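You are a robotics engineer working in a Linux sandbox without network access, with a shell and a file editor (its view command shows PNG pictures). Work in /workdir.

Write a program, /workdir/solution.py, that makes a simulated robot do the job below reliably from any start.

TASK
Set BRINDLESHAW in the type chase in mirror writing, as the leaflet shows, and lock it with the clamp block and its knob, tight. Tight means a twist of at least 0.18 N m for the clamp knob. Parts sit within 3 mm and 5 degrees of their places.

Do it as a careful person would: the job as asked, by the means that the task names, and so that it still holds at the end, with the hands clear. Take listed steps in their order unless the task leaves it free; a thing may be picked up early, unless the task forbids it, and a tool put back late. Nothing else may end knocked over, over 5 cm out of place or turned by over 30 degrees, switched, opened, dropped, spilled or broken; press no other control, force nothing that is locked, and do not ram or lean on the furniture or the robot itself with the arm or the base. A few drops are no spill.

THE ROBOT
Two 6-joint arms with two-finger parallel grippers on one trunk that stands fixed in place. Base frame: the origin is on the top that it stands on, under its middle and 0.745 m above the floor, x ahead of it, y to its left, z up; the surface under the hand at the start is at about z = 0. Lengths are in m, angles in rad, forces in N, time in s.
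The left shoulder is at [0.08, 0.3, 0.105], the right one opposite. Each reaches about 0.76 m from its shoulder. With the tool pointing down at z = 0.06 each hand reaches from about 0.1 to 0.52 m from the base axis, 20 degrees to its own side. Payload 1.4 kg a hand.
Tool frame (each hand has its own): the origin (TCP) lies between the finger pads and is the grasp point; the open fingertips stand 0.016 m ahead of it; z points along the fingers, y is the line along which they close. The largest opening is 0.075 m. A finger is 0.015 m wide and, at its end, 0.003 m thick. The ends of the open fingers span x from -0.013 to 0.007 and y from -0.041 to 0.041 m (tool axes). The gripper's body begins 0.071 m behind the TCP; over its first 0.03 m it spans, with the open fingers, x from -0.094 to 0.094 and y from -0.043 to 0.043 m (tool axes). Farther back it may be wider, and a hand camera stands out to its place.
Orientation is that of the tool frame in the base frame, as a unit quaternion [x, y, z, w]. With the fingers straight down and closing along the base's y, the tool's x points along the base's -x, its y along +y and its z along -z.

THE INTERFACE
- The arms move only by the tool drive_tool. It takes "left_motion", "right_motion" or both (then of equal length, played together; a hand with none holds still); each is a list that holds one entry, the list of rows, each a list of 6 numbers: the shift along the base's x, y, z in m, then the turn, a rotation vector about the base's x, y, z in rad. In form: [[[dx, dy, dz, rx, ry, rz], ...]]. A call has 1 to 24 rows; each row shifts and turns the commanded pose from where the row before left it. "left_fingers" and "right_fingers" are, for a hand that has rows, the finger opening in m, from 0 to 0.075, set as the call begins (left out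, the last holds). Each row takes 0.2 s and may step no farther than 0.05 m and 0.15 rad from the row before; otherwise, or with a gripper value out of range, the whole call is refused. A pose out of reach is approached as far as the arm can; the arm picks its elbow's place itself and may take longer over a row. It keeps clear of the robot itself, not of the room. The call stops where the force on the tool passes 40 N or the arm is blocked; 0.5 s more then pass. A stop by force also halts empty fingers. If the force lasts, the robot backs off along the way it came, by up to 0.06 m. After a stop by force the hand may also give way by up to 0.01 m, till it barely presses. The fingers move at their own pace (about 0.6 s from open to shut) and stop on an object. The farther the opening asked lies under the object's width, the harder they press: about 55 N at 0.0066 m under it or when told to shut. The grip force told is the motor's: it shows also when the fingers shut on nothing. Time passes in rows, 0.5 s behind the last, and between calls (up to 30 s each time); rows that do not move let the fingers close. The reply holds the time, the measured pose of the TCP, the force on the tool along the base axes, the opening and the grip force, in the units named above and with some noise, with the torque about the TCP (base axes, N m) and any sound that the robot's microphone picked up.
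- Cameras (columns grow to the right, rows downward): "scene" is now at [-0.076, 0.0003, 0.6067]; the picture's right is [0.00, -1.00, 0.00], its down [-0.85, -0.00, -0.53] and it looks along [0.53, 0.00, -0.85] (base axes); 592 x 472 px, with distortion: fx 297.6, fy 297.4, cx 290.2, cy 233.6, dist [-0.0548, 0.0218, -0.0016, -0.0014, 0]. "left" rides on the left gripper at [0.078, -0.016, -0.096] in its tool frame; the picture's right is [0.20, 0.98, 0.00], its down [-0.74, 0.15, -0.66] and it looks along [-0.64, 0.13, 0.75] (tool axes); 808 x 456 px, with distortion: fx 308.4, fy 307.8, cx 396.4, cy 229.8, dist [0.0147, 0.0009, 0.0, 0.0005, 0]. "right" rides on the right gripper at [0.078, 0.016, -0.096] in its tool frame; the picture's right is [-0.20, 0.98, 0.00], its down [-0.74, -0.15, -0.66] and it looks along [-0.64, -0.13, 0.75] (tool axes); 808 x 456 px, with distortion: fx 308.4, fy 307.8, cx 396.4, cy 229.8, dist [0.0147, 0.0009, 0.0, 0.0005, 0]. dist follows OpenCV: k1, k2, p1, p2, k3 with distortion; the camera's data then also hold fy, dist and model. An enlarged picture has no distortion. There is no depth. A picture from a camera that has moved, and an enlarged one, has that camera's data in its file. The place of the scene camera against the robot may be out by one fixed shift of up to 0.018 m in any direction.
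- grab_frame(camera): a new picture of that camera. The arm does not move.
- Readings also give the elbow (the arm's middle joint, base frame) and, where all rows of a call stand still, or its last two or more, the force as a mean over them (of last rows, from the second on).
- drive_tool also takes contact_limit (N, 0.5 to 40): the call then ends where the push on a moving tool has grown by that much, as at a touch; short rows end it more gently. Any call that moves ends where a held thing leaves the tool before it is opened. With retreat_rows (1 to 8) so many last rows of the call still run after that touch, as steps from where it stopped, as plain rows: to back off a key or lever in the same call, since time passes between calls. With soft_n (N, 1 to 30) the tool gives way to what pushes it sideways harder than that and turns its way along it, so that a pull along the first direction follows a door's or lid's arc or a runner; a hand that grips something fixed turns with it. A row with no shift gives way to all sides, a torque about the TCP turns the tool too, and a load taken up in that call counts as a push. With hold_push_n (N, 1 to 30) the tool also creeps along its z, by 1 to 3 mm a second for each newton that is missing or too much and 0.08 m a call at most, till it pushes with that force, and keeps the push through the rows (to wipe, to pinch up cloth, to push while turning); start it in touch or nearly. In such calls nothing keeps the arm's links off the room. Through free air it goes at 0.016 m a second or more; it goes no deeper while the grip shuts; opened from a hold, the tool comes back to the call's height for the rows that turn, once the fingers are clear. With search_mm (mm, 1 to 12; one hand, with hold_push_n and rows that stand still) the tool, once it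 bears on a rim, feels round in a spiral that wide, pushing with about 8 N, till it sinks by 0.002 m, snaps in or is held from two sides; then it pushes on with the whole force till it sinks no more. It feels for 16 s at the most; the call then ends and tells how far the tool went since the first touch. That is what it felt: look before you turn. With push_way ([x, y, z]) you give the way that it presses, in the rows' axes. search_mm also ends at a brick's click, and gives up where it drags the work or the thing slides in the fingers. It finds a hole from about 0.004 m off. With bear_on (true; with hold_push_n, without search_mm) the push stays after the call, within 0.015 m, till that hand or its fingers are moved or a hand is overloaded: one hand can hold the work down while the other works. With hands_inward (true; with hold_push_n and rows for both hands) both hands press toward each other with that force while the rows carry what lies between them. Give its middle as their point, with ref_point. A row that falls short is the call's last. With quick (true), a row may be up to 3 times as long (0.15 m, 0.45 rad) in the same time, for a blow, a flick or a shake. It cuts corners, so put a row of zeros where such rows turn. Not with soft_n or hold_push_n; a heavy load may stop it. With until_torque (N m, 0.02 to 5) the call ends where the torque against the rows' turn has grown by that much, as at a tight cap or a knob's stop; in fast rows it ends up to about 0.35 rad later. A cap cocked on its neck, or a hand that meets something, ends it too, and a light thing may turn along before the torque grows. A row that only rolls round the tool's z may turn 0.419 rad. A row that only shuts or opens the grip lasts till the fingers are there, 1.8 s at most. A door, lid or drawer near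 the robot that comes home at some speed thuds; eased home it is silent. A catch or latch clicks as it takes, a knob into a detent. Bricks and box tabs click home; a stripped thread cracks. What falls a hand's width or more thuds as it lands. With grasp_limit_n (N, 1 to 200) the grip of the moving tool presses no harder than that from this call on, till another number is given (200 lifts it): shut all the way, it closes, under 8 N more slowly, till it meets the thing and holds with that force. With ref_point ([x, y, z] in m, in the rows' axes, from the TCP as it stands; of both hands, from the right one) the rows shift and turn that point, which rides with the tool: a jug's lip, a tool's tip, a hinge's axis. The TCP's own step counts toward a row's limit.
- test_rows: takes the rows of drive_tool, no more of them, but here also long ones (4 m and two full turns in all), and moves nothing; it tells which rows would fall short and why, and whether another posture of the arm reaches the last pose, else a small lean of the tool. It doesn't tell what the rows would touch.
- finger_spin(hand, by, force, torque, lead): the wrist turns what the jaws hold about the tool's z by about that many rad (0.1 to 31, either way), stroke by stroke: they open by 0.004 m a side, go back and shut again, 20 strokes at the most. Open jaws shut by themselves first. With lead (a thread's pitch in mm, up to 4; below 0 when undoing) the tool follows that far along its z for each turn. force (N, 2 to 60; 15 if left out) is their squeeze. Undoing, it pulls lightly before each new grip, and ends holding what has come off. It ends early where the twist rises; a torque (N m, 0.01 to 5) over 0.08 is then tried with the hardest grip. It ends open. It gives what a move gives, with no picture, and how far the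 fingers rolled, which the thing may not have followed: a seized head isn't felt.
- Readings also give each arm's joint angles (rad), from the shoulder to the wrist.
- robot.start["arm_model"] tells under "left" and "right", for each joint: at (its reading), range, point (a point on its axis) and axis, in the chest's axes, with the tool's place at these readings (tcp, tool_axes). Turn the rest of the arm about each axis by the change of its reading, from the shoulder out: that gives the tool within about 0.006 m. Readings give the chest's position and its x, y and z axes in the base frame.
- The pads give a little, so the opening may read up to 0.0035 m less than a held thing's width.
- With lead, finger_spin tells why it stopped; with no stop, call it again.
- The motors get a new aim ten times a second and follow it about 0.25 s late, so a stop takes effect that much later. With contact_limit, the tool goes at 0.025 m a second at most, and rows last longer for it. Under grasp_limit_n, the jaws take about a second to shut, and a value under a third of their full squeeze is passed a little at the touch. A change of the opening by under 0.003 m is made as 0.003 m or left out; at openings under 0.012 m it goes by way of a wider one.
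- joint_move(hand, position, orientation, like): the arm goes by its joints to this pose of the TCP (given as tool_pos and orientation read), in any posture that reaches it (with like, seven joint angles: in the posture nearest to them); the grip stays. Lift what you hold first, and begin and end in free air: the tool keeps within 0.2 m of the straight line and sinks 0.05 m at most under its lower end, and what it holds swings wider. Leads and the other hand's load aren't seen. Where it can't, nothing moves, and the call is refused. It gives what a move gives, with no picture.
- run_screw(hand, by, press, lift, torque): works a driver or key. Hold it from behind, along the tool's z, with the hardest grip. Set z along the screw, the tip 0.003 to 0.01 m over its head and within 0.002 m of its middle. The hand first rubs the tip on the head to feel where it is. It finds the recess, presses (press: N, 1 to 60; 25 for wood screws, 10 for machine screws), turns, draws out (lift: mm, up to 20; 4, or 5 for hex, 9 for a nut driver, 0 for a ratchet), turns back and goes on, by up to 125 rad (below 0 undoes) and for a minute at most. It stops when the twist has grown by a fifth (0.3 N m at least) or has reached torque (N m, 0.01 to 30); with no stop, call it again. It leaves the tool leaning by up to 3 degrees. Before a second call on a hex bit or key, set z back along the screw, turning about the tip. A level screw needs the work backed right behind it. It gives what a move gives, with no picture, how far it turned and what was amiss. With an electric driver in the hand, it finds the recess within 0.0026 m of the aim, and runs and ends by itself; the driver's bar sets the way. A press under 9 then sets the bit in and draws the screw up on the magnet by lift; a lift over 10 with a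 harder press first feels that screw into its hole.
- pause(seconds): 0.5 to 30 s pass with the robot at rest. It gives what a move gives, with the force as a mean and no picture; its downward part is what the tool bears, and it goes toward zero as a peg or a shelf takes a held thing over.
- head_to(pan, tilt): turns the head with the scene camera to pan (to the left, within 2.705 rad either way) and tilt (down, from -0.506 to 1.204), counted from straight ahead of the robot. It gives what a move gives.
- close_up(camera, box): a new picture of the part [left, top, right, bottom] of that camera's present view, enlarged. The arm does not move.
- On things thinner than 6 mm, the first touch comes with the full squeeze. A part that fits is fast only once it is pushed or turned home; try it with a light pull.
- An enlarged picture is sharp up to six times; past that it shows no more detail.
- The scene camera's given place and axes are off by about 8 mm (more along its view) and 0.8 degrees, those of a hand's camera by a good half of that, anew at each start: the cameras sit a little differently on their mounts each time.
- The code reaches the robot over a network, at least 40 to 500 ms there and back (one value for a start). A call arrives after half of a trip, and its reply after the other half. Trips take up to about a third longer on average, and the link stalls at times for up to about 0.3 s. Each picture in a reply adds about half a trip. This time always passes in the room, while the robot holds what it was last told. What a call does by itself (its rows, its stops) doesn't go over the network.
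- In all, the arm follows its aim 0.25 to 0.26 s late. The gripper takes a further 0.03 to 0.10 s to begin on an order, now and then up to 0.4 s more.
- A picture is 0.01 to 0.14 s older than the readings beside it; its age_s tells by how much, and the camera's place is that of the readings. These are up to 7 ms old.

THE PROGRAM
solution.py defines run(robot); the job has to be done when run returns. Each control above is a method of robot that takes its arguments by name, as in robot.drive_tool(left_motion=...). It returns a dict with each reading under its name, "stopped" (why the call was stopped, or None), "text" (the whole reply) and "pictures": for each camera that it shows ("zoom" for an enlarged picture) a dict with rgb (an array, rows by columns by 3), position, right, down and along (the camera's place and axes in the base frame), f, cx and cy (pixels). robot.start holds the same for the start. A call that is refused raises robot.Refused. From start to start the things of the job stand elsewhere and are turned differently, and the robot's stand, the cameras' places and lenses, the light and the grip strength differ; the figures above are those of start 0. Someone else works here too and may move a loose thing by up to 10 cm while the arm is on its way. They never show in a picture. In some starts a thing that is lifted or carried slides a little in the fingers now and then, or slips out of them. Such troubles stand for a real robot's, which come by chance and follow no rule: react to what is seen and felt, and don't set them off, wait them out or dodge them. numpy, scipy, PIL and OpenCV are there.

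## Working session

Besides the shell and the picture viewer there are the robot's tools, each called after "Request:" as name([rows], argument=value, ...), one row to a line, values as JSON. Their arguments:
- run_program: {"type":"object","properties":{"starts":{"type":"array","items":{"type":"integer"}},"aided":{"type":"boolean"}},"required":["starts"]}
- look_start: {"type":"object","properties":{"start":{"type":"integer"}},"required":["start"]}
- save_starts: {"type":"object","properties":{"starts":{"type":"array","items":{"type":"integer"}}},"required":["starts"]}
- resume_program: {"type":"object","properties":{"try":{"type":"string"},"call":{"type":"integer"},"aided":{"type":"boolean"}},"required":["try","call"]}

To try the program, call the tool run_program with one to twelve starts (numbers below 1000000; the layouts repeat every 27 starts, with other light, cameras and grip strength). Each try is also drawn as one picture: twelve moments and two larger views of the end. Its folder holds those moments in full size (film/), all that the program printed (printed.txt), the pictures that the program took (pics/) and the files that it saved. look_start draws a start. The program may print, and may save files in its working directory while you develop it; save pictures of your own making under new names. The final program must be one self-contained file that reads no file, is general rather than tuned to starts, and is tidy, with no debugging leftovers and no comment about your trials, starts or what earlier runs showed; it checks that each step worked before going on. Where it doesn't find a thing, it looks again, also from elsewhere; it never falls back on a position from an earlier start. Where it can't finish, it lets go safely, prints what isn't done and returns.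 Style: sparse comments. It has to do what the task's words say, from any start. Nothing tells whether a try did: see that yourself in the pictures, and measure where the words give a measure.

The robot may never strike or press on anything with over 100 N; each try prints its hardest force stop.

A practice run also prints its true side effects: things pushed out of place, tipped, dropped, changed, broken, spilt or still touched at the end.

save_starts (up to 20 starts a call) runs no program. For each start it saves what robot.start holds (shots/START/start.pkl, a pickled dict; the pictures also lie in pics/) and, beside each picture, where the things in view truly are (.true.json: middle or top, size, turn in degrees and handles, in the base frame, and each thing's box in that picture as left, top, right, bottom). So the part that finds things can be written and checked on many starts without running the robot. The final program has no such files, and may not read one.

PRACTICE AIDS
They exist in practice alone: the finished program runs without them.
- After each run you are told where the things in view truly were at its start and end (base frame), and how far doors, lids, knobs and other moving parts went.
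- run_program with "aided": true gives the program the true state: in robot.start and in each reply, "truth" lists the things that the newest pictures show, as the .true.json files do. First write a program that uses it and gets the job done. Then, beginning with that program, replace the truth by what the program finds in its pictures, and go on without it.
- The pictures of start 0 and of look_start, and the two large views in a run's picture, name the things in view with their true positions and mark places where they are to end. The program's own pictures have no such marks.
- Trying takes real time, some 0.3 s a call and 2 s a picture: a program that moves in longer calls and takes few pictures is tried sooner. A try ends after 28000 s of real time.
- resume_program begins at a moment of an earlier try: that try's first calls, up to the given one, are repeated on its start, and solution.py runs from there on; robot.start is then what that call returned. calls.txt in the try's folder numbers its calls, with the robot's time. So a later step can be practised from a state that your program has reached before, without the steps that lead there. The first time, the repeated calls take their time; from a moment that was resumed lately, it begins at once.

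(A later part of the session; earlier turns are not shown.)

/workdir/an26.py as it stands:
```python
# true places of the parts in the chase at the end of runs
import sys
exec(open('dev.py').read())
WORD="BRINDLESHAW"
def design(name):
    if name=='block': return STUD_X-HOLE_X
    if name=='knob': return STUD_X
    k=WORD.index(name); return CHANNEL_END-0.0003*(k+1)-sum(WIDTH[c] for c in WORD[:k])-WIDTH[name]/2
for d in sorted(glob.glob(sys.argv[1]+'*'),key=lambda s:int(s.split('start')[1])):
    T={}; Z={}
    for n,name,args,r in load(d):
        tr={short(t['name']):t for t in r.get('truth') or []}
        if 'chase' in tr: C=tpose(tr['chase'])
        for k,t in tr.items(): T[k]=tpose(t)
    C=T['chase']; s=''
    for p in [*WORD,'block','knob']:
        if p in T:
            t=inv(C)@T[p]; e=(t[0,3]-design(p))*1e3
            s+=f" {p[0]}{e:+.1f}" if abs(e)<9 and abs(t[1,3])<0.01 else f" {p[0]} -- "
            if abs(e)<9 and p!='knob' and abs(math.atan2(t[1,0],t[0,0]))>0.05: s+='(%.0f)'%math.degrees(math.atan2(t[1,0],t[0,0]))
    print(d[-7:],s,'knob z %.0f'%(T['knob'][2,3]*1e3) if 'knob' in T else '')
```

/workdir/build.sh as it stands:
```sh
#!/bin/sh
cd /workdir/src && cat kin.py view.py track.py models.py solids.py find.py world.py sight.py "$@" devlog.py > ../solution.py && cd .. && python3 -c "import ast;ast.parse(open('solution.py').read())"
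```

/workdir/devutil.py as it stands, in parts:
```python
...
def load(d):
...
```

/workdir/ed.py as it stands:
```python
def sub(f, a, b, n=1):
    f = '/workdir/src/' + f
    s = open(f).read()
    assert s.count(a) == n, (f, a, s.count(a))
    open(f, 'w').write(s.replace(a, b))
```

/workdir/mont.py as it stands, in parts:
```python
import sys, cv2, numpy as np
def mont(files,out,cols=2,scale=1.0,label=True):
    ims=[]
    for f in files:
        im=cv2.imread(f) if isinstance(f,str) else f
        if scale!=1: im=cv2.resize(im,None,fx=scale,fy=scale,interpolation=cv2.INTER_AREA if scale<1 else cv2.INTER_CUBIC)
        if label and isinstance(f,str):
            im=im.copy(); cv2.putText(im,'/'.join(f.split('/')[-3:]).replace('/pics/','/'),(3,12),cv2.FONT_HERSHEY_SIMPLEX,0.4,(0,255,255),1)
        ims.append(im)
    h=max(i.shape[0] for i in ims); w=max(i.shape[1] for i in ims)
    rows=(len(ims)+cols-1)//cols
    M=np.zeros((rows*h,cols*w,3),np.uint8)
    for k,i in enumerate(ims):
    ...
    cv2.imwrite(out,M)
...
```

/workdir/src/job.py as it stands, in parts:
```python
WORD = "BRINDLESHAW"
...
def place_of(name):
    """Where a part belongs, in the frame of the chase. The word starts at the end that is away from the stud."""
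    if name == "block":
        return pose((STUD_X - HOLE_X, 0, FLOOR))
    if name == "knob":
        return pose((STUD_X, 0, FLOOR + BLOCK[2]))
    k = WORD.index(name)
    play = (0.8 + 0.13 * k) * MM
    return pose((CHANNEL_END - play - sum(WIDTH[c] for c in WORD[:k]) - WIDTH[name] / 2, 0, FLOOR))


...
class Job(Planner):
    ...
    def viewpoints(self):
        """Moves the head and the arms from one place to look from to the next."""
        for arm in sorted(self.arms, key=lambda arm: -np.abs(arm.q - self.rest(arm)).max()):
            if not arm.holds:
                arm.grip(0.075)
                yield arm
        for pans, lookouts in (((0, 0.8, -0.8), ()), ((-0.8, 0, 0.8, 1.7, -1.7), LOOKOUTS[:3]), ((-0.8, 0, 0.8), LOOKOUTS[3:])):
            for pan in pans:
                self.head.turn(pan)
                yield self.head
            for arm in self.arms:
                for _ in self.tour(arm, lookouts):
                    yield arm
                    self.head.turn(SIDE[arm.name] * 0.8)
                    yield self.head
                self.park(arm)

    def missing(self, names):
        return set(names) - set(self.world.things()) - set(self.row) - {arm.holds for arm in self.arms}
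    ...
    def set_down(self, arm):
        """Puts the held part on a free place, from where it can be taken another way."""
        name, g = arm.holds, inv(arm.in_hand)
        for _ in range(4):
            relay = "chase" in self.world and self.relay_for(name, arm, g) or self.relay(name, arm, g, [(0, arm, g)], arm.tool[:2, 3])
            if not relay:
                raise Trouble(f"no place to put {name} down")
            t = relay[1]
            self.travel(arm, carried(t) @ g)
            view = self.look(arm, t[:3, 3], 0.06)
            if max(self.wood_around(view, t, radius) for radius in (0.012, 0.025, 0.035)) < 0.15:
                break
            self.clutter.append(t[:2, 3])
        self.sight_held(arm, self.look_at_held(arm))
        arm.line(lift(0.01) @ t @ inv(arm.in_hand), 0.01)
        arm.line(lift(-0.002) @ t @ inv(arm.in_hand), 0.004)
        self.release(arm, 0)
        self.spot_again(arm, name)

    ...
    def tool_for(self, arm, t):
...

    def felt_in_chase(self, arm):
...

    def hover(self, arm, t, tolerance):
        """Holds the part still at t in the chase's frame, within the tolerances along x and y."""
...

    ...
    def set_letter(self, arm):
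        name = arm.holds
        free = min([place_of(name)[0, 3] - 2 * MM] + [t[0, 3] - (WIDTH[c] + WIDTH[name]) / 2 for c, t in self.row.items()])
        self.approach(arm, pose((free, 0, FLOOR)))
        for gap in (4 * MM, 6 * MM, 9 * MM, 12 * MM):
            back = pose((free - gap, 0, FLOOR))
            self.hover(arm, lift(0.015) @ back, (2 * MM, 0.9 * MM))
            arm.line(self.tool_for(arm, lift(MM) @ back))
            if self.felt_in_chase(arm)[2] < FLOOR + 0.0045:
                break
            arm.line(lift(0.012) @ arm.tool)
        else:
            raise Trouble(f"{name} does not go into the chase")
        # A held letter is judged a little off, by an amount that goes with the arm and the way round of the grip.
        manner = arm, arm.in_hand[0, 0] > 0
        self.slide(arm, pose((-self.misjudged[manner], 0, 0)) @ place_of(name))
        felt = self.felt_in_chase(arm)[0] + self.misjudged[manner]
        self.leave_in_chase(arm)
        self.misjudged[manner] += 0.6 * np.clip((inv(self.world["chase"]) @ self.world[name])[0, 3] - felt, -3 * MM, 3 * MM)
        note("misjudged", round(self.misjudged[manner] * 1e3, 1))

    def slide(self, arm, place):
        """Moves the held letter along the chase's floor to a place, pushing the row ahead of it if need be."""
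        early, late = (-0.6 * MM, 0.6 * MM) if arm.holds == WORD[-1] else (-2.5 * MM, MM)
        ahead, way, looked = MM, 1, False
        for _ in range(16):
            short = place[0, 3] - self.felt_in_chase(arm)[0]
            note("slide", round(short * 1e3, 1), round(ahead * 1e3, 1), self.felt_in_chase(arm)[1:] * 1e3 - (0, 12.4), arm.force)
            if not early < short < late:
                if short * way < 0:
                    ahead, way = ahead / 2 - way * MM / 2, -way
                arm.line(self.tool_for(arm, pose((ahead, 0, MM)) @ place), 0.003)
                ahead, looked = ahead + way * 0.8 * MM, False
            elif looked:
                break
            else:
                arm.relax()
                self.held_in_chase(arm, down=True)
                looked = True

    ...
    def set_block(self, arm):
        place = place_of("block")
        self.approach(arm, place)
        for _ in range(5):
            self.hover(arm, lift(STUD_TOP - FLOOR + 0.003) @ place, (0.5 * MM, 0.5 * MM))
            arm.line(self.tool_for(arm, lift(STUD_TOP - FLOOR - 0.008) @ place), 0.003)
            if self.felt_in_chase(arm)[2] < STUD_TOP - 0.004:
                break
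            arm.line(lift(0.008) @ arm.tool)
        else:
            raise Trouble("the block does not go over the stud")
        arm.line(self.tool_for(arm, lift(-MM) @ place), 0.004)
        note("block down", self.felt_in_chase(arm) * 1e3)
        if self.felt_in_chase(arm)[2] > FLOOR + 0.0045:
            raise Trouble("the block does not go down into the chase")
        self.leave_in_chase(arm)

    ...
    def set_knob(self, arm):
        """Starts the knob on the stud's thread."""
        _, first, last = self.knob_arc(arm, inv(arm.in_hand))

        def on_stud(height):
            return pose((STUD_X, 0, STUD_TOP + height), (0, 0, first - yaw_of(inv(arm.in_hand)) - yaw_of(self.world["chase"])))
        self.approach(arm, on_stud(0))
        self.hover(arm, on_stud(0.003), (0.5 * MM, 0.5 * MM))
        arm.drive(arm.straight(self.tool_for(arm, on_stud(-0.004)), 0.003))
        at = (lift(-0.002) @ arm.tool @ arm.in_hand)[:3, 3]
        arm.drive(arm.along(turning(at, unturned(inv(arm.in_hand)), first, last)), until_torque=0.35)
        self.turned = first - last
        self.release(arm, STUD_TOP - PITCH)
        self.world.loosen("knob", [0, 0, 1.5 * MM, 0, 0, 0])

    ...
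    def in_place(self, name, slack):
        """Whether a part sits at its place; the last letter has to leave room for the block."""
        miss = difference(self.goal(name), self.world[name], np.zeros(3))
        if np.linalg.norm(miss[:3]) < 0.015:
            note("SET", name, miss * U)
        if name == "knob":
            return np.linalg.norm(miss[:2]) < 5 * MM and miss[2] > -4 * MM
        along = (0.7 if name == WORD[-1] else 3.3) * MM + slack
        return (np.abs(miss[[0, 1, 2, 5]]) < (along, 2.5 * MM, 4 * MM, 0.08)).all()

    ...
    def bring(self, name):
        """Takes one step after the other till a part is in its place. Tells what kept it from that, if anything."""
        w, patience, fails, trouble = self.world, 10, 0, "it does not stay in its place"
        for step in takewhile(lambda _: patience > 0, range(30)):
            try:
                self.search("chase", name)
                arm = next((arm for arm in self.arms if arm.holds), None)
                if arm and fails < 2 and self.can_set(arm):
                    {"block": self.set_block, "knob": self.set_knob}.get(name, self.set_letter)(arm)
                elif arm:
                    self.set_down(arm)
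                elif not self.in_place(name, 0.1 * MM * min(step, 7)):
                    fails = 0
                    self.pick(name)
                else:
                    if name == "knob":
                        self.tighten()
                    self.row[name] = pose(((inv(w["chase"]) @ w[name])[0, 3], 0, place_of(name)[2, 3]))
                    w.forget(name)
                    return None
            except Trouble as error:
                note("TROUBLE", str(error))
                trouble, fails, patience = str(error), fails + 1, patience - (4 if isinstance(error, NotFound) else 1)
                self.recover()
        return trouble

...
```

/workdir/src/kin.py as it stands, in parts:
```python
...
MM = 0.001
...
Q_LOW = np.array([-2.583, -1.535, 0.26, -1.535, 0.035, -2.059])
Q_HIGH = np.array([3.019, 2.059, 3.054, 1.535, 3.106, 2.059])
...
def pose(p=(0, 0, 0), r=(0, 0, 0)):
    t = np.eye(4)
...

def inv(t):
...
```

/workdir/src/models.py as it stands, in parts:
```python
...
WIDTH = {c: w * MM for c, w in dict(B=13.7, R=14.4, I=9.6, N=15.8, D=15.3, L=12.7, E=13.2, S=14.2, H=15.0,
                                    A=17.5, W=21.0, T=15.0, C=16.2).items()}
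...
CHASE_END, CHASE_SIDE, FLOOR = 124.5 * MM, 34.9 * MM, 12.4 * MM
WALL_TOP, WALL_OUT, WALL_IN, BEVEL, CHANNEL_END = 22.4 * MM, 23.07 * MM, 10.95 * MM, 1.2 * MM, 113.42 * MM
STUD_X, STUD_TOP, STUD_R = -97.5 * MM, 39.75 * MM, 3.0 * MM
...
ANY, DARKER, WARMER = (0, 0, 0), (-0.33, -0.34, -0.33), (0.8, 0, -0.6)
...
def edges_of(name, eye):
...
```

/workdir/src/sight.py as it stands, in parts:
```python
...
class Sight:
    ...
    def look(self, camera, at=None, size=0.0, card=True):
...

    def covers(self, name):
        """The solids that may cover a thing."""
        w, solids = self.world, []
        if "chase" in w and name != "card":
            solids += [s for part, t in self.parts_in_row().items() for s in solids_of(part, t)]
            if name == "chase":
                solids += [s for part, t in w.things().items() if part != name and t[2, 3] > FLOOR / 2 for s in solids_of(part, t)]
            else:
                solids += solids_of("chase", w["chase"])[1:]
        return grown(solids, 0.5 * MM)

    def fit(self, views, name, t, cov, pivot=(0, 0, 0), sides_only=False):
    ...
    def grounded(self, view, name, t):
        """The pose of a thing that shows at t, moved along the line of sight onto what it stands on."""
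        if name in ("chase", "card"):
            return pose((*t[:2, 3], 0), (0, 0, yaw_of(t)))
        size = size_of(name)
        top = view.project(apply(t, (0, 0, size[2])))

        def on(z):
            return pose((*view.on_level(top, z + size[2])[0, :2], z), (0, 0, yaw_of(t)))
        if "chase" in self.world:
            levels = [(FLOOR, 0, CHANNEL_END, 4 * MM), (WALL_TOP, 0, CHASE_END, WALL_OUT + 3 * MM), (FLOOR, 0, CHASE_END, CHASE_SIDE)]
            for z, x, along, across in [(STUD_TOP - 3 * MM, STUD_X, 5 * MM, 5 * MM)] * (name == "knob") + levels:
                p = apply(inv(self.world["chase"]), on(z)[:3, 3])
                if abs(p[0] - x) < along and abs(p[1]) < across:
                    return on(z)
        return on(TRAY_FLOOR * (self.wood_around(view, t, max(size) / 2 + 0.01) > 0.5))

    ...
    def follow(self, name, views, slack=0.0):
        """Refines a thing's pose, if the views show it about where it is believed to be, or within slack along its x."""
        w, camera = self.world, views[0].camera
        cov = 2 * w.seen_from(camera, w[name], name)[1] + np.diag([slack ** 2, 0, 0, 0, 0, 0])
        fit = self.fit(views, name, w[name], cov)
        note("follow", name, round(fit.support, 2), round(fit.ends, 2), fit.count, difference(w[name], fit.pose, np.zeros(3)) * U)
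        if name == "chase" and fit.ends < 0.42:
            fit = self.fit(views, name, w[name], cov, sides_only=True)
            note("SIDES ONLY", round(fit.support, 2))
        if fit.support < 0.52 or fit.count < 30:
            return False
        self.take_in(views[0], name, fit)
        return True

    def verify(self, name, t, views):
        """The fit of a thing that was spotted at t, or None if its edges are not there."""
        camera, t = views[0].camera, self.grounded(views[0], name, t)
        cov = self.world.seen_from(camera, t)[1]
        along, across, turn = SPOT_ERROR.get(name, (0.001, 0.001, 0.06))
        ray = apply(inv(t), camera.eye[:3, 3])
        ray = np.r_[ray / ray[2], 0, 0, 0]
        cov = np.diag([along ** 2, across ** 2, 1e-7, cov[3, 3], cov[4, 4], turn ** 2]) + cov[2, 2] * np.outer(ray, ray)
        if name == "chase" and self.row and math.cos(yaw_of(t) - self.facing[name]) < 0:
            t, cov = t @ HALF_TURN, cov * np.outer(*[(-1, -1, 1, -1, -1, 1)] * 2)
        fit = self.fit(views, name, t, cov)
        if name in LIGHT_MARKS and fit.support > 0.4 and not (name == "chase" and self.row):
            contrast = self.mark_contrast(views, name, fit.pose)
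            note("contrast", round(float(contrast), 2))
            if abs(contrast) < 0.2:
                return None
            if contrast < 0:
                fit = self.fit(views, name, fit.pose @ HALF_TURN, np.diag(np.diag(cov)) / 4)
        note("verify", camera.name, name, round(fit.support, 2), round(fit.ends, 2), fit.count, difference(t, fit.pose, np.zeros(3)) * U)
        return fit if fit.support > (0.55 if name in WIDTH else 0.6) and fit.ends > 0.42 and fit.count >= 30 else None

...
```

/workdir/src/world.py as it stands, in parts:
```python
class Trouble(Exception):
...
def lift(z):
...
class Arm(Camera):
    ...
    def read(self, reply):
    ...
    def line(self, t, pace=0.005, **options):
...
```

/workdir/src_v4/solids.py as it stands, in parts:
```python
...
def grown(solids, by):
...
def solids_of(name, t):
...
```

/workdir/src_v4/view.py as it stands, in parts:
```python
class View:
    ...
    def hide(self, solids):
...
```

```bash
cd /workdir && python3 - <<'E'
exec(open('dev.py').read())
for n,name,a,r in load('runs/019_start5'):
    if n in (532,533,535) and name=='drive_tool': print(n,name,{k:(len(v[0]) if 'motion' in k else v) for k,v in a.items()},r['text'][:900], r['left_joint angles'], [ (k,v) for k,v in r.items() if 'reach' in k]);print(np.array(a['left_motion'][0]))
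print(Q_LOW,Q_HIGH)
E
awk '$1>=528 && $1<=535' runs/019_start5/notes.txt | grep settle; ls runs/019_start2/film
```

```text
532 drive_tool {'left_motion': 7} t: 675.4
left_tool_pos: [0.176, 0.2867, 0.0407]
left_orientation: [-0.575, 0.817, 0.005, -0.038]
left_force: [1.0, 0.7, 1.8]
left_ft_torque: [-0.02, 0.01, -0.03]
left_gripper_width: 0.0531
left_grip_force: 0.1
left_joint angles: [-0.234, -0.436, 0.0, 2.515, 1.14, 1.552, 0.991]
left_elbow: [-0.0289, 0.2789, 0.3441]
right_tool_pos: [0.1679, -0.4435, 0.1608]
right_orientation: [0.399, 0.916, 0.014, -0.03]
right_force: [-0.3, -0.4, 0.1]
right_ft_torque: [-0.05, 0.05, -0.04]
right_gripper_width: 0.0751
right_grip_force: 0.0
right_joint angles: [-0.902, -0.119, 0.0, 1.808, 1.518, 1.574, -0.08]
right_elbow: [0.053, -0.291, 0.3669]
left joints allow a turn about the tool's z of: [1.047, 0.0]
chest position: [0.0002, 0.0, 0.105]
chest axes: [[1.0, 0.0, 0.0], [0.0, 1.0, 0.0], [0.0, 0.0, 1.0]]
head pan, tilt: [0.801, 1.051] [-0.234, -0.436, 0.0, 2.515, 1.14, 1.552, 0.991] []
[[-0.0007 -0.0144 -0.02   -0.0267 -0.0131 -0.0315]
 [ 0.      0.      0.      0.      0.      0.    ]
 [-0.0018  0.0001 -0.009   0.0154  0.0259  0.0099]
 [-0.0002  0.0005 -0.0035  0.0074  0.0037  0.0019]
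 [-0.0002  0.0005 -0.0035  0.0074  0.0036  0.0019]
 [-0.0003  0.0005 -0.0034  0.0075  0.0035  0.0019]
 [ 0.      0.      0.      0.      0.      0.    ]]
533 drive_tool {'left_motion': 7} t: 677.4
left_tool_pos: [0.1757, 0.2865, 0.0436]
left_orientation: [-0.575, 0.817, 0.003, -0.038]
left_force: [1.0, 1.1, 1.3]
left_ft_torque: [-0.04, 0.06, 0.0]
left_gripper_width: 0.0528
left_grip_force: 0.0
left_joint angles: [-0.239, -0.443, 0.0, 2.506, 1.152, 1.548, 0.988]
left_elbow: [-0.031, 0.2779, 0.344]
right_tool_pos: [0.1679, -0.4435, 0.1608]
right_orientation: [0.399, 0.916, 0.014, -0.03]
right_force: [-0.1, -0.1, -0.4]
right_ft_torque: [-0.02, 0.01, -0.01]
right_gripper_width: 0.0751
right_grip_force: 0.0
right_joint angles: [-0.904, -0.119, 0.0, 1.808, 1.518, 1.574, -0.08]
right_elbow: [0.053, -0.291, 0.3669]
left joints allow a turn about the tool's z of: [1.047, 0.0]
chest position: [0.0002, 0.0, 0.105]
chest axes: [[1.0, 0.0, 0.0], [0.0, 1.0, 0.0], [0.0, 0.0, 1.0]]
head pan, tilt: [0.801, 1.051] [-0.239, -0.443, 0.0, 2.506, 1.152, 1.548, 0.988] []
[[ 0.0022 -0.0016  0.0191 -0.0363 -0.0363 -0.0154]
 [ 0.      0.      0.      0.      0.      0.    ]
 [-0.0022  0.0002 -0.0092  0.017   0.0264  0.0104]
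 [-0.0002  0.0005 -0.0035  0.0074  0.0036  0.0019]
 [-0.0002  0.0005 -0.0034  0.0075  0.0035  0.0019]
 [-0.0003  0.0005 -0.0034  0.0075  0.0035  0.0019]
 [ 0.      0.      0.      0.      0.      0.    ]]
535 drive_tool {'left_motion': 7} t: 678.8
left_tool_pos: [0.1764, 0.2856, 0.0563]
left_orientation: [-0.571, 0.82, -0.01, -0.038]
left_force: [-0.1, -1.3, 1.6]
left_ft_torque: [-0.02, 0.06, 0.0]
left_gripper_width: 0.0531
left_grip_force: 0.1
left_joint angles: [-0.257, -0.464, 0.0, 2.468, 1.203, 1.525, 0.958]
left_elbow: [-0.0351, 0.275, 0.3411]
left hand out of reach, approached as far as the arm can: row 3 (row 3: the arm would meet the robot's body; short by 0.004 m and 0.017 rad)
right_tool_pos: [0.1679, -0.4435, 0.1608]
right_orientation: [0.399, 0.916, 0.014, -0.03]
right_force: [0.3, 0.3, 0.0]
right_ft_torque: [0.0, -0.02, -0.04]
right_gripper_width: 0.0751
right_grip_force: 0.1
right_joint angles: [-0.904, -0.119, 0.0, 1.808, 1.518, 1.574, -0.08]
right_elbow: [0.053, -0.291, 0.3669]
left joints allow a turn about the tool's z of: [1.047, 0.0]
chest position: [0.0002, 0.0, 0.105]
chest axes: [[1.0, 0.0, 0.0], [0 [-0.257, -0.464, 0.0, 2.468, 1.203, 1.525, 0.958] [('left hand out of reach, approached as far as the arm can', "row 3 (row 3: the arm would meet the robot's body; short by 0.004 m and 0.017 rad)")]
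[[ 0.0028 -0.0015  0.0192 -0.0364 -0.0333 -0.0164]
 [ 0.      0.      0.      0.      0.      0.    ]
 [-0.0023  0.0003 -0.0097  0.019   0.0263  0.0108]
 [-0.0002  0.0005 -0.0035  0.0075  0.0036  0.0019]
 [-0.0003  0.0005 -0.0034  0.0075  0.0035  0.0019]
 [-0.0003  0.0005 -0.0034  0.0075  0.0034  0.0019]
 [ 0.      0.      0.      0.      0.      0.    ]]
[-2.583 -1.535  0.26  -1.535  0.035 -2.059] [3.019 2.059 3.054 1.535 3.106 2.059]
532 settle [2.6 0.1 1.7] [ 5.4 -8.0  8.0  0.4  8.0  8.0]
533 settle [ 2.3 -0.0  4.6] [ 8.0 -1.5  8.0 -8.0  8.0  8.0]
00_0s.png
01_776s.png
02_1322s.png
03_1433s.png
04_1523s.png
05_1691s.png
06_1717s.png
07_1791s.png
08_1826s.png
09_1880s.png
10_1982s.png
11_2002s.png
```

```bash
cd /workdir && python3 - <<'E'
from ed import sub
sub('sight.py','''        for arm in self.arms:
            for view in views * (arm.holds not in (None, name)):
                view.hide(grown(solids_of(arm.holds, arm.tool @ arm.in_hand), MM))

        def model(eye):
            e = edges_of(name, eye)
            e = e[np.abs(e[:, 3]) > 0.999] if sides_only else e
''','''        held = name in (arm.holds for arm in self.arms)
        for view in views * (not held):
            self.hide_held(view)

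        def model(eye):
            e = edges_of(name, eye)
            if sides_only:
                e = e[np.abs(e[:, 3]) > 0.999]
            elif name in WIDTH and t[2, 3] > FLOOR / 2 and not held:
                # In the chase, only the raised letter stands out.
                e = e[(e[:, 6:] == DARKER).all(1)]
''')
sub('sight.py','''    def covers(self, name):''','''    def hide_held(self, view):
        for arm in self.arms:
            if arm.holds:
                view.hide(grown(solids_of(arm.holds, arm.tool @ arm.in_hand), 1.5 * MM))

    def covers(self, name):''')
sub('sight.py','if fit.support < 0.52 or fit.count < 30:','if fit.support < 0.52 or fit.count < 24:')
sub('sight.py','and fit.count >= 30 else None','and fit.count >= 24 else None')
sub('sight.py','(FLOOR, 0, CHANNEL_END, 4 * MM)','(FLOOR, 0, CHANNEL_END, 9 * MM)')
sub('job.py','''            view = self.look(arm, t[:3, 3], 0.06)
''','''            view = self.look(arm, t[:3, 3], 0.06)
            self.hide_held(view)
''')
sub('job.py','play = (0.8 + 0.13 * k) * MM','play = (1.0 + 0.15 * k) * MM')
sub('job.py','''        early, late = (-0.6 * MM, 0.6 * MM) if arm.holds == WORD[-1] else (-2.5 * MM, MM)
        ahead, way, looked = MM, 1, False
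        for _ in range(16):
''','''        early, late, most = np.array((-0.7, 0.7, 9) if arm.holds == WORD[-1] else (-2.5, 1.2, 6)) * MM
        ahead, way, looked = MM, 1, False
        for _ in takewhile(lambda _: ahead < most, range(16)):
''')
sub('job.py','along = (0.7 if name == WORD[-1] else 3.3) * MM + slack','along = (0.9 if name == WORD[-1] else 3.3) * MM + slack')
sub('job.py','0.1 * MM * min(step, 7)','0.1 * MM * min(step, 6)')
sub('job.py','''        for _ in range(5):
            self.hover(arm, lift(STUD_TOP - FLOOR + 0.003) @ place, (0.5 * MM, 0.5 * MM))
            arm.line(self.tool_for(arm, lift(STUD_TOP - FLOOR - 0.008) @ place), 0.003)
            if self.felt_in_chase(arm)[2] < STUD_TOP - 0.004:
                break
''','''        # Depth is what the camera judges least well, so further tries go toward it and away from it.
        toward = math.copysign(MM, (inv(self.world["chase"]) @ arm.eye)[0, 3] - place[0, 3])
        for off in (0, 1.6, -1.6, 3.2, -3.2):
            place = pose((off * toward, 0, 0)) @ place_of("block")
            self.hover(arm, lift(STUD_TOP - FLOOR + 0.0045) @ place, (0.6 * MM, 0.5 * MM))
            arm.line(self.tool_for(arm, lift(STUD_TOP - FLOOR - 0.008) @ place), 0.003)
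            if self.felt_in_chase(arm)[2] < STUD_TOP - 0.003:
                break
''')
sub('job.py','self.hover(arm, on_stud(0.003), (0.5 * MM, 0.5 * MM))','self.hover(arm, on_stud(0.004), (0.5 * MM, 0.5 * MM))')
sub('job.py','''        if self.felt_in_chase(arm)[2] > FLOOR + 0.0045:
            raise Trouble("the block does''','''        if self.felt_in_chase(arm)[2] > FLOOR + 0.006:
            raise Trouble("the block does''')
sub('job.py','if self.felt_in_chase(arm)[2] < FLOOR + 0.0045:','if self.felt_in_chase(arm)[2] < FLOOR + 0.0055:')
E
./build.sh plan.py job.py; cat an29.py; python3 mont.py v/a.png 2 1 runs/019_start2/film/02_1322s.png runs/019_start2/film/11_2002s.png
```

```text
exec(open('dev.py').read())
def cases():
    out=[]
    for s in (1,5,7):
        last=None
        for n,name,args,r in load(f'runs/017_start{s}'):
            if r.get('pictures'): last=(list(r['pictures'].values())[0],r.get('truth'))
            if 't' in r: rd=r
            if name=='note' and args['tag']=='view':
                tr=[t for t in last[1] if short(t['name'])==args['letter']]
                out.append(dict(s=s,n=n,pic=last[0],truth=tr[0] if tr else None,read=rd,all=last[1],**args))
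    return out
if __name__=='__main__':
    C=cases()
    for c in C:
        if c['tool'] is None: print(c['s'],c['n'],c['letter'],c['truth'])
    F=[c['pic']['file'] for c in C if c['s']==1 and c['letter'] in 'RILNH' or c['s']==5 and c['letter'] in 'I']
    print(len(F)); mont(F[:20],'v/a.png',4,0.55)
```

Request:
run_program(starts=[6,9,13,14,15,16,17,18], aided=true)

```text
start 6: the program ran to its end; ended at 1781 s after 879 calls; force stops 0; side effects: none; picture: runs/020_start6/film.png
truly, at the start (base frame, m): type chase middle [0.209, -0.102, 0.02], turned -144.0 degrees; letter b type middle [0.301, -0.458, 0.016], turned -85.0 degrees; letter r type middle [0.292, 0.098, 0.016], turned -101.0 degrees; letter i type middle [0.254, 0.182, 0.016], turned -101.0 degrees; letter n type middle [0.297, -0.408, 0.016], turned -85.0 degrees; letter d type middle [0.351, -0.403, 0.016], turned -85.0 degrees; letter l type middle [0.355, -0.453, 0.016], turned -85.0 degrees; letter e type middle [0.322, 0.245, 0.016], turned -101.0 degrees; letter s type middle [0.346, -0.354, 0.016], turned -85.0 degrees; letter h type middle [0.302, 0.147, 0.016], turned -101.0 degrees; letter a type middle [0.264, 0.231, 0.016], turned -101.0 degrees; letter w type middle [0.244, 0.133, 0.016], turned -101.0 degrees; clamp block middle [0.165, 0.065, 0.011], turned 100.0 degrees; clamp knob middle [0.113, -0.427, 0.009], turned -96.0 degrees; letter t type middle [0.312, 0.196, 0.016], turned -101.0 degrees; right type tray middle [0.326, -0.431, 0.006], turned -85.0 degrees
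truly, at the end (base frame, m): type chase middle [0.208, -0.102, 0.02], turned -144.0 degrees; letter b type middle [0.123, -0.165, 0.024], turned -144.0 degrees; letter r type middle [0.134, -0.156, 0.024], turned -144.0 degrees; letter i type middle [0.144, -0.149, 0.024], turned -144.0 degrees; letter n type middle [0.154, -0.142, 0.024], turned -144.0 degrees; letter d type middle [0.167, -0.132, 0.024], turned -144.0 degrees; letter l type middle [0.178, -0.124, 0.024], turned -144.0 degrees; letter e type middle [0.188, -0.116, 0.024], turned -144.0 degrees; letter s type middle [0.199, -0.108, 0.024], turned -144.0 degrees; letter h type middle [0.212, -0.1, 0.024], turned -144.0 degrees; letter a type middle [0.224, -0.09, 0.024], turned -144.0 degrees; letter w type middle [0.24, -0.078, 0.024], turned -144.0 degrees; clamp block middle [0.274, -0.054, 0.022], turned -144.0 degrees; clamp knob middle [0.286, -0.045, 0.042], turned -76.0 degrees; right type tray middle [0.326, -0.431, 0.006], turned -85.0 degrees; letter c type middle [0.359, -0.503, 0.016], turned -85.0 degrees
BRINDLESHAW is set and the knob is tight.
real seconds 1359 cpu 86 calls 879 troubles at [722]

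start 9: the program ran to its end; ended at 1453 s after 1092 calls; force stops 0; side effects: none; picture: runs/020_start9/film.png
truly, at the start (base frame, m): type chase middle [0.42, -0.113, 0.02], turned -91.0 degrees; letter b type middle [0.22, -0.542, 0.016], turned -63.0 degrees; letter r type middle [0.18, -0.076, 0.016], turned -113.0 degrees; letter i type middle [0.16, 0.014, 0.016], turned -113.0 degrees; letter n type middle [0.197, -0.498, 0.016], turned -63.0 degrees; letter l type middle [0.268, -0.518, 0.016], turned -63.0 degrees; letter e type middle [0.24, 0.061, 0.016], turned -113.0 degrees; letter h type middle [0.2, -0.031, 0.016], turned -113.0 degrees; letter a type middle [0.18, 0.06, 0.016], turned -113.0 degrees; letter w type middle [0.141, -0.032, 0.016], turned -113.0 degrees; clamp block middle [0.323, -0.163, 0.011], turned -168.0 degrees; clamp knob middle [0.41, -0.343, 0.009], turned -68.0 degrees; leaflet middle [0.573, -0.171, 0.133], turned -89.0 degrees; right type tray middle [0.233, -0.508, 0.006], turned -63.0 degrees; letter c type middle [0.29, -0.563, 0.016], turned -63.0 degrees; letter t type middle [0.22, 0.015, 0.016], turned -113.0 degrees
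truly, at the end (base frame, m): type chase middle [0.42, -0.113, 0.02], turned -91.0 degrees; letter b type middle [0.419, -0.219, 0.024], turned -91.0 degrees; letter r type middle [0.419, -0.205, 0.024], turned -91.0 degrees; letter i type middle [0.419, -0.193, 0.024], turned -91.0 degrees; letter n type middle [0.419, -0.18, 0.024], turned -91.0 degrees; letter d type middle [0.419, -0.164, 0.024], turned -91.0 degrees; letter l type middle [0.419, -0.15, 0.024], turned -91.0 degrees; letter e type middle [0.419, -0.137, 0.024], turned -91.0 degrees; letter s type middle [0.338, -0.121, 0.011], turned -102.0 degrees; letter h type middle [0.2, -0.031, 0.016], turned -113.0 degrees; letter a type middle [0.18, 0.06, 0.016], turned -113.0 degrees; letter w type middle [0.141, -0.032, 0.016], turned -113.0 degrees; clamp block middle [0.323, -0.163, 0.011], turned -168.0 degrees; clamp knob middle [0.41, -0.343, 0.009], turned -68.0 degrees; right type tray middle [0.233, -0.508, 0.006], turned -63.0 degrees; letter c type middle [0.29, -0.563, 0.016], turned -63.0 degrees
Not done: S, H, A, W, block, knob (not found: S).
real seconds 1174 cpu 124 calls 1092 troubles at [435, 654, 868, 1083]

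start 13: the program ran to its end; ended at 600 s after 629 calls; force stops 0; side effects: none; picture: runs/020_start13/film.png
truly, at the start (base frame, m): type chase middle [0.173, 0.123, 0.02], turned -2.0 degrees; letter b type middle [0.162, -0.086, 0.016], turned -111.0 degrees; letter r type middle [0.343, 0.352, 0.016], turned -71.0 degrees; letter i type middle [0.267, 0.405, 0.016], turned -71.0 degrees; letter n type middle [0.179, -0.04, 0.016], turned -111.0 degrees; letter d type middle [0.23, -0.059, 0.016], turned -111.0 degrees; letter l type middle [0.212, -0.105, 0.016], turned -111.0 degrees; letter s type middle [0.248, -0.012, 0.016], turned -111.0 degrees; letter h type middle [0.327, 0.399, 0.016], turned -71.0 degrees; letter w type middle [0.284, 0.358, 0.016], turned -71.0 degrees; clamp block middle [0.296, 0.23, 0.011], turned 143.0 degrees; clamp knob middle [0.376, 0.059, 0.009], turned 51.0 degrees; leaflet middle [0.532, 0.305, 0.133], turned -92.0 degrees; left type tray middle [0.293, 0.414, 0.006], turned -71.0 degrees; letter t type middle [0.31, 0.447, 0.016], turned -71.0 degrees; letter c type middle [0.195, -0.152, 0.016], turned -111.0 degrees
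truly, at the end (base frame, m): type chase middle [0.173, 0.123, 0.02], turned -2.0 degrees; letter b type middle [0.275, 0.119, 0.024], turned -2.0 degrees; letter r type middle [0.342, 0.324, 0.015], turned -63.0 degrees; letter i type middle [0.267, 0.405, 0.016], turned -71.0 degrees; letter n type middle [0.179, -0.04, 0.016], turned -111.0 degrees; letter d type middle [0.23, -0.059, 0.016], turned -111.0 degrees; letter l type middle [0.212, -0.105, 0.016], turned -111.0 degrees; letter e type middle [0.294, 0.494, 0.016], turned -71.0 degrees; letter s type middle [0.248, -0.012, 0.016], turned -111.0 degrees; letter h type middle [0.327, 0.399, 0.016], turned -71.0 degrees; letter a type middle [0.251, 0.453, 0.016], turned -71.0 degrees; letter w type middle [0.284, 0.358, 0.016], turned -71.0 degrees; clamp block middle [0.296, 0.23, 0.011], turned 143.0 degrees; clamp knob middle [0.376, 0.059, 0.009], turned 51.0 degrees; letter t type middle [0.31, 0.447, 0.016], turned -71.0 degrees; left type tray middle [0.293, 0.414, 0.006], turned -71.0 degrees
Not done: R, I, N, D, L, E, S, H, A, W, block, knob (not found: R).
real seconds 626 cpu 85 calls 629 troubles at [114, 283, 452, 620]

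start 14: the program ran to its end; ended at 466 s after 291 calls; force stops 0; side effects: none; picture: runs/020_start14/film.png
truly, at the start (base frame, m): type chase middle [0.188, -0.101, 0.02], turned 163.0 degrees; letter b type middle [0.244, -0.454, 0.016], turned -88.0 degrees; letter r type middle [0.229, 0.03, 0.016], turned -89.0 degrees; letter i type middle [0.173, 0.104, 0.016], turned -89.0 degrees; letter n type middle [0.242, -0.404, 0.016], turned -88.0 degrees; letter d type middle [0.296, -0.403, 0.016], turned -88.0 degrees; letter l type middle [0.298, -0.453, 0.016], turned -88.0 degrees; letter e type middle [0.225, 0.18, 0.016], turned -89.0 degrees; letter s type middle [0.295, -0.353, 0.016], turned -88.0 degrees; letter h type middle [0.227, 0.08, 0.016], turned -89.0 degrees; letter a type middle [0.172, 0.154, 0.016], turned -89.0 degrees; letter w type middle [0.174, 0.054, 0.016], turned -89.0 degrees; clamp block middle [0.408, -0.263, 0.011], turned 85.0 degrees; letter c type middle [0.3, -0.503, 0.016], turned -88.0 degrees; right type tray middle [0.27, -0.429, 0.006], turned -88.0 degrees; letter t type middle [0.226, 0.13, 0.016], turned -89.0 degrees
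truly, at the end (base frame, m): type chase middle [0.188, -0.101, 0.02], turned 163.0 degrees; letter b type middle [0.074, -0.146, 0.012], turned 148.0 degrees; letter r type middle [0.229, 0.03, 0.016], turned -89.0 degrees; letter i type middle [0.173, 0.104, 0.016], turned -89.0 degrees; letter n type middle [0.242, -0.404, 0.016], turned -88.0 degrees; letter d type middle [0.296, -0.403, 0.016], turned -88.0 degrees; letter l type middle [0.298, -0.453, 0.016], turned -88.0 degrees; letter e type middle [0.225, 0.18, 0.016], turned -89.0 degrees; letter s type middle [0.295, -0.353, 0.016], turned -88.0 degrees; letter h type middle [0.227, 0.08, 0.016], turned -89.0 degrees; letter a type middle [0.172, 0.154, 0.016], turned -89.0 degrees; letter w type middle [0.174, 0.054, 0.016], turned -89.0 degrees; clamp block middle [0.408, -0.263, 0.011], turned 85.0 degrees; clamp knob middle [0.121, -0.422, 0.009], turned 165.0 degrees; right type tray middle [0.27, -0.429, 0.006], turned -88.0 degrees; letter c type middle [0.3, -0.503, 0.016], turned -88.0 degrees
Not done: B, R, I, N, D, L, E, S, H, A, W, block, knob (right hand out of reach, approached as far as the arm can).
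real seconds 370 cpu 47 calls 291 troubles at [192, 197, 211, 218, 225, 239, 247, 259, 267, 278]

start 15: the program ran to its end; ended at 1525 s after 1008 calls; force stops 0; side effects: none; picture: runs/020_start15/film.png
truly, at the start (base frame, m): type chase middle [0.151, 0.075, 0.02], turned -100.0 degrees; letter b type middle [0.312, -0.317, 0.016], turned -56.0 degrees; letter r type middle [0.271, 0.319, 0.016], turned -95.0 degrees; letter n type middle [0.284, -0.276, 0.016], turned -56.0 degrees; letter d type middle [0.329, -0.246, 0.016], turned -56.0 degrees; letter l type middle [0.357, -0.287, 0.016], turned -56.0 degrees; letter s type middle [0.301, -0.204, 0.016], turned -56.0 degrees; letter h type middle [0.275, 0.369, 0.016], turned -95.0 degrees; letter w type middle [0.219, 0.349, 0.016], turned -95.0 degrees; clamp block middle [0.402, 0.206, 0.011], turned 151.0 degrees; clamp knob middle [0.353, 0.143, 0.009], turned -129.0 degrees; letter c type middle [0.385, -0.329, 0.016], turned -56.0 degrees; right type tray middle [0.321, -0.281, 0.006], turned -56.0 degrees; letter t type middle [0.28, 0.419, 0.016], turned -95.0 degrees; left type tray middle [0.251, 0.396, 0.006], turned -95.0 degrees; leaflet middle [0.576, 0.062, 0.133], turned -89.0 degrees
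truly, at the end (base frame, m): type chase middle [0.15, 0.075, 0.02], turned -99.0 degrees; letter b type middle [0.132, -0.029, 0.024], turned -99.0 degrees; letter r type middle [0.135, -0.015, 0.024], turned -99.0 degrees; letter i type middle [0.137, -0.003, 0.024], turned -100.0 degrees; letter n type middle [0.139, 0.009, 0.024], turned -100.0 degrees; letter d type middle [0.142, 0.024, 0.024], turned -100.0 degrees; letter l type middle [0.144, 0.038, 0.024], turned -100.0 degrees; letter e type middle [0.146, 0.051, 0.024], turned -99.0 degrees; letter s type middle [0.148, 0.065, 0.024], turned -99.0 degrees; letter h type middle [0.15, 0.079, 0.024], turned -99.0 degrees; letter a type middle [0.153, 0.096, 0.024], turned -99.0 degrees; letter w type middle [0.156, 0.116, 0.024], turned -99.0 degrees; clamp block middle [0.163, 0.156, 0.022], turned -99.0 degrees; clamp knob middle [0.165, 0.171, 0.042], turned -10.0 degrees; letter t type middle [0.28, 0.419, 0.016], turned -95.0 degrees; left type tray middle [0.251, 0.396, 0.006], turned -95.0 degrees
BRINDLESHAW is set and the knob is tight.
real seconds 1297 cpu 86 calls 1008 troubles at [120, 973]

start 16: the program ran to its end; ended at 1523 s after 771 calls; force stops 0; side effects: none; picture: runs/020_start16/film.png
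truly, at the start (base frame, m): type chase middle [0.226, -0.178, 0.02], turned -96.0 degrees; letter b type middle [0.117, -0.544, 0.016], turned -75.0 degrees; letter r type middle [0.251, 0.057, 0.016], turned -112.0 degrees; letter i type middle [0.23, 0.147, 0.016], turned -112.0 degrees; letter n type middle [0.103, -0.496, 0.016], turned -75.0 degrees; letter d type middle [0.156, -0.481, 0.016], turned -75.0 degrees; letter l type middle [0.169, -0.53, 0.016], turned -75.0 degrees; letter e type middle [0.308, 0.196, 0.016], turned -112.0 degrees; letter s type middle [0.143, -0.433, 0.016], turned -75.0 degrees; letter h type middle [0.27, 0.103, 0.016], turned -112.0 degrees; letter a type middle [0.248, 0.193, 0.016], turned -112.0 degrees; letter w type middle [0.211, 0.101, 0.016], turned -112.0 degrees; clamp block middle [0.408, -0.015, 0.011], turned 142.0 degrees; clamp knob middle [0.449, -0.453, 0.009], turned -21.0 degrees; leaflet middle [0.56, -0.2, 0.133], turned -89.0 degrees; letter t type middle [0.289, 0.15, 0.016], turned -112.0 degrees
truly, at the end (base frame, m): type chase middle [0.226, -0.178, 0.02], turned -96.0 degrees; letter b type middle [0.214, -0.283, 0.024], turned -96.0 degrees; letter r type middle [0.215, -0.269, 0.024], turned -96.0 degrees; letter i type middle [0.217, -0.257, 0.024], turned -96.0 degrees; letter n type middle [0.218, -0.244, 0.024], turned -96.0 degrees; letter d type middle [0.22, -0.229, 0.024], turned -96.0 degrees; letter l type middle [0.221, -0.215, 0.024], turned -96.0 degrees; letter e type middle [0.223, -0.202, 0.024], turned -96.0 degrees; letter s type middle [0.225, -0.188, 0.024], turned -96.0 degrees; letter h type middle [0.226, -0.174, 0.024], turned -96.0 degrees; letter a type middle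 [0.227, -0.158, 0.024], turned -96.0 degrees; letter w type middle [0.23, -0.138, 0.024], turned -96.0 degrees; clamp block middle [0.234, -0.096, 0.022], turned -96.0 degrees; clamp knob middle [0.236, -0.082, 0.042], turned 102.0 degrees; right type tray middle [0.136, -0.513, 0.006], turned -75.0 degrees; letter c type middle [0.182, -0.578, 0.016], turned -75.0 degrees
BRINDLESHAW is set and the knob is tight.
real seconds 1125 cpu 72 calls 771 troubles at []

start 17: the program ran to its end; ended at 1074 s after 933 calls; force stops 0; side effects: none; picture: runs/020_start17/film.png
truly, at the start (base frame, m): type chase middle [0.216, -0.021, 0.02], turned 109.0 degrees; letter b type middle [0.222, -0.314, 0.016], turned -99.0 degrees; letter r type middle [0.371, 0.262, 0.016], turned -74.0 degrees; letter i type middle [0.299, 0.32, 0.016], turned -74.0 degrees; letter n type middle [0.23, -0.265, 0.016], turned -99.0 degrees; letter d type middle [0.283, -0.274, 0.016], turned -99.0 degrees; letter l type middle [0.275, -0.323, 0.016], turned -99.0 degrees; letter e type middle [0.331, 0.407, 0.016], turned -74.0 degrees; letter s type middle [0.291, -0.224, 0.016], turned -99.0 degrees; letter h type middle [0.358, 0.31, 0.016], turned -74.0 degrees; letter a type middle [0.286, 0.368, 0.016], turned -74.0 degrees; letter w type middle [0.313, 0.272, 0.016], turned -74.0 degrees; clamp block middle [0.288, 0.149, 0.011], turned -152.0 degrees; clamp knob middle [0.414, -0.05, 0.009], turned 1.0 degrees; letter t type middle [0.345, 0.359, 0.016], turned -74.0 degrees; left type tray middle [0.325, 0.327, 0.006], turned -74.0 degrees
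truly, at the end (base frame, m): type chase middle [0.216, -0.021, 0.02], turned 109.0 degrees; letter b type middle [0.181, 0.079, 0.024], turned 109.0 degrees; letter r type middle [0.186, 0.066, 0.024], turned 109.0 degrees; letter i type middle [0.189, 0.055, 0.024], turned 109.0 degrees; letter n type middle [0.194, 0.043, 0.024], turned 109.0 degrees; letter d type middle [0.272, 0.017, 0.011], turned 15.0 degrees; letter l type middle [0.275, -0.323, 0.016], turned -99.0 degrees; letter e type middle [0.331, 0.407, 0.016], turned -74.0 degrees; letter s type middle [0.291, -0.224, 0.016], turned -99.0 degrees; letter h type middle [0.358, 0.31, 0.016], turned -74.0 degrees; letter a type middle [0.286, 0.368, 0.016], turned -74.0 degrees; letter w type middle [0.313, 0.272, 0.016], turned -74.0 degrees; clamp block middle [0.288, 0.149, 0.011], turned -152.0 degrees; clamp knob middle [0.414, -0.05, 0.009], turned 1.0 degrees; letter c type middle [0.267, -0.372, 0.016], turned -99.0 degrees; letter t type middle [0.345, 0.359, 0.016], turned -74.0 degrees
Not done: D, L, E, S, H, A, W, block, knob (not found: D).
real seconds 892 cpu 108 calls 933 troubles at [205, 264, 300, 617, 924]

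start 18: the program ran to its end; ended at 1172 s after 680 calls; force stops 0; side effects: none; picture: runs/020_start18/film.png
truly, at the start (base frame, m): type chase middle [0.245, -0.218, 0.02], turned 124.0 degrees; letter b type middle [0.202, 0.132, 0.016], turned 79.0 degrees; letter r type middle [0.06, -0.459, 0.016], turned 94.0 degrees; letter i type middle [0.119, -0.53, 0.016], turned 94.0 degrees; letter n type middle [0.192, 0.083, 0.016], turned 79.0 degrees; letter d type middle [0.139, 0.094, 0.016], turned 79.0 degrees; letter l type middle [0.149, 0.143, 0.016], turned 79.0 degrees; letter e type middle [0.07, -0.608, 0.016], turned 94.0 degrees; letter s type middle [0.129, 0.045, 0.016], turned 79.0 degrees; letter h type middle [0.064, -0.508, 0.016], turned 94.0 degrees; letter a type middle [0.122, -0.58, 0.016], turned 94.0 degrees; letter w type middle [0.116, -0.48, 0.016], turned 94.0 degrees; clamp knob middle [0.06, -0.094, 0.009], turned -91.0 degrees; letter c type middle [0.159, 0.192, 0.016], turned 79.0 degrees; right type tray middle [0.17, 0.113, 0.006], turned 79.0 degrees; left type tray middle [0.092, -0.532, 0.006], turned 94.0 degrees
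truly, at the end (base frame, m): type chase middle [0.244, -0.218, 0.02], turned 124.0 degrees; letter b type middle [0.184, -0.131, 0.024], turned 124.0 degrees; letter r type middle [0.192, -0.142, 0.024], turned 124.0 degrees; letter i type middle [0.2, -0.152, 0.024], turned 124.0 degrees; letter n type middle [0.206, -0.163, 0.024], turned 124.0 degrees; letter d type middle [0.215, -0.176, 0.024], turned 124.0 degrees; letter l type middle [0.223, -0.187, 0.024], turned 124.0 degrees; letter e type middle [0.231, -0.198, 0.024], turned 124.0 degrees; letter s type middle [0.238, -0.209, 0.024], turned 124.0 degrees; letter h type middle [0.247, -0.221, 0.024], turned 124.0 degrees; letter a type middle [0.256, -0.235, 0.024], turned 124.0 degrees; letter w type middle [0.267, -0.251, 0.024], turned 125.0 degrees; clamp block middle [0.29, -0.286, 0.022], turned 124.0 degrees; clamp knob middle [0.299, -0.298, 0.042], turned 84.0 degrees; left type tray middle [0.092, -0.532, 0.006], turned 94.0 degrees; letter t type middle [0.067, -0.558, 0.016], turned 94.0 degrees
BRINDLESHAW is set and the knob is tight.
real seconds 938 cpu 63 calls 680 troubles at [517]
```

```bash
cd /workdir && python3 an26.py runs/020_; for s in 6 9 13 14 15 16 17 18; do echo == $s; grep -E "TROUBLE|STOPPED|MOVED|WRONG" runs/020_start$s/notes.txt | cut -c1-110 | awk '{printf "%s | ", $0} END {print ""}' | sed 's/  */ /g' | cut -c1-1800; done
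```

```text
_start6  B-0.5 R-0.3 I-0.2 N+0.6 D+0.0 L+0.7 E+1.2 S+1.6 H+1.3 A+2.2 W+1.8 b+0.8 k+0.9 knob z 33
_start9  B-0.3 R+0.1 I+0.4 N+0.4 D+0.2 L+0.5 E+0.8 S -- (-11) H --  A --  W --  b --  k --  knob z 0
start13  B-4.2 R --  I -- (-69) N --  D --  L --  E --  S --  H --  A --  W --  b --  k --  knob z 0
start14  B --  R --  I -- (108) N --  D --  L --  E --  S --  H --  A --  W --  b --  k --  knob z 0
start15  B-0.7 R-0.7 I-0.5 N+0.3 D+0.9 L+1.0 E+1.1 S+1.0 H+1.7 A+1.0 W+0.3 b+0.4 k+0.3 knob z 33
start16  B-0.6 R-0.3 I-0.1 N-0.1 D+0.6 L+0.8 E+1.0 S+0.8 H+1.7 A+2.2 W+1.6 b+0.1 k+1.0 knob z 33
start17  B-0.3 R+0.1 I+1.0 N+1.1 D --  L --  E --  S --  H --  A --  W --  b --  k --  knob z 0
start18  B-0.6 R+0.2 I-0.3 N+0.2 D+0.3 L+1.0 E+0.6 S+1.6 H+1.5 A+1.4 W+1.6 b+0.4 k+0.4 knob z 33
== 6
722 STOPPED right hand out of reach, approached as far as the arm can [-12.3 2.7 32.8 -26.2 -2.1 -9.6] | 722 TROUBLE right hand out of reach, approached as far as the arm can | 
== 9
47 MOVED 77 R | 356 MOVED 44 E | 435 STOPPED stopped in row 7 (right hand): the held thing left the tool; the commanded pose is now the measure | 435 TROUBLE stopped in row 7 (right hand): the held thing left the tool; the commanded pose is now the measure | 654 TROUBLE not found: S | 868 TROUBLE not found: S | 1083 TROUBLE not found: S | 
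== 13
32 MOVED 48 T | 114 STOPPED stopped in row 7 (left hand): the held thing left the tool; the commanded pose is now the measured | 114 TROUBLE stopped in row 7 (left hand): the held thing left the tool; the commanded pose is now the measured | 283 TROUBLE not found: R | 452 TROUBLE not found: R | 620 TROUBLE not found: R | 
== 14
49 MOVED 40 chase | 192 TROUBLE B is not seen in the hand | 197 TROUBLE B is not seen in the hand | 211 STOPPED right hand out of reach, approached as far as the arm can [ 9.5 15.8 22.5 -30.6 22.6 18.7] | 211 TROUBLE right hand out of reach, approached as far as the arm can | 218 STOPPED right hand out of reach, approached as far as the arm can [ 13.0 9.2 22.3 -24.5 17.8 18.0] | 218 TROUBLE right hand out of reach, approached as far as the arm can | 225 STOPPED right hand out of reach, approached as far as the arm can [ 15.2 5.1 24.2 -30.0 17.8 22.2] | 225 TROUBLE right hand out of reach, approached as far as the arm can | 239 STOPPED right hand out of reach, approached as far as the arm can [ 0.0 22.1 44.7 -58.9 -2.1 -0.9] | 239 TROUBLE right hand out of reach, approached as far as the arm can | 247 STOPPED right hand out of reach, approached as far as the arm can [ 12.9 9.0 20.9 -23.3 16.3 23.8] | 247 TROUBLE right hand out of reach, approached as far as the arm can | 259 STOPPED right hand out of reach, approached as far as the arm can [ -4.9 10.0 48.7 -56.4 -7.4 -15.2] | 259 TROUBLE right hand out of reach, approached as far as the arm can | 267 STOPPED right hand out of reach, approached as far as the arm can [ 4.7 14.0 26.2 -31.6 18.6 16.1] | 267 TROUBLE right hand out of reach, approached as far as the arm can | 278 STOPPED right hand out of reach, approached as far as the arm can [ -3.6 11.0 39.5 -47.8 -7.7 -11.3] | 278 TROUBLE right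 hand out of reach, approached as far as the arm can | 
== 15
36 MOVED 86 chase | 55 MOVED 53 chase | 120 TROUBLE chase is not where it was | 675 MOVED 68 block | 770 STOPPED stopped in row 3 (left hand): the torque grew by the amount asked; the commanded pose is now the m | 973 STOPPED the arm did not follow [ -43.3 47.9 -26.6 -12.6 -8.6 -124.0] | 973 TROUBLE the arm did not follow | 985 STOPPED stopped in row 14 (left hand): the held thing left the tool; the commanded pose is now the measure | 
== 16
721 STOPPED stopped in row 13 (right hand): the held thing left the tool; the commanded pose is now the measur | 
== 17
205 TROUBLE N cannot be set from here | 264 TROUBLE D lies elsewhere | 300 STOPPED stopped in row 6 (left hand): the held thing left the tool; the commanded pose is now the measured | 300 TROUBLE stopped in row 6 (left hand): the held thing left the tool; the commanded pose is now the measured | 617 TROUBLE not found: D | 924 TROUBLE not found: D | 
== 18
517 TROUBLE knob is not where it was | 558 STOPPED stopped in row 17 (right hand): the torque grew by the amount asked; the commanded pose is now the | 
```

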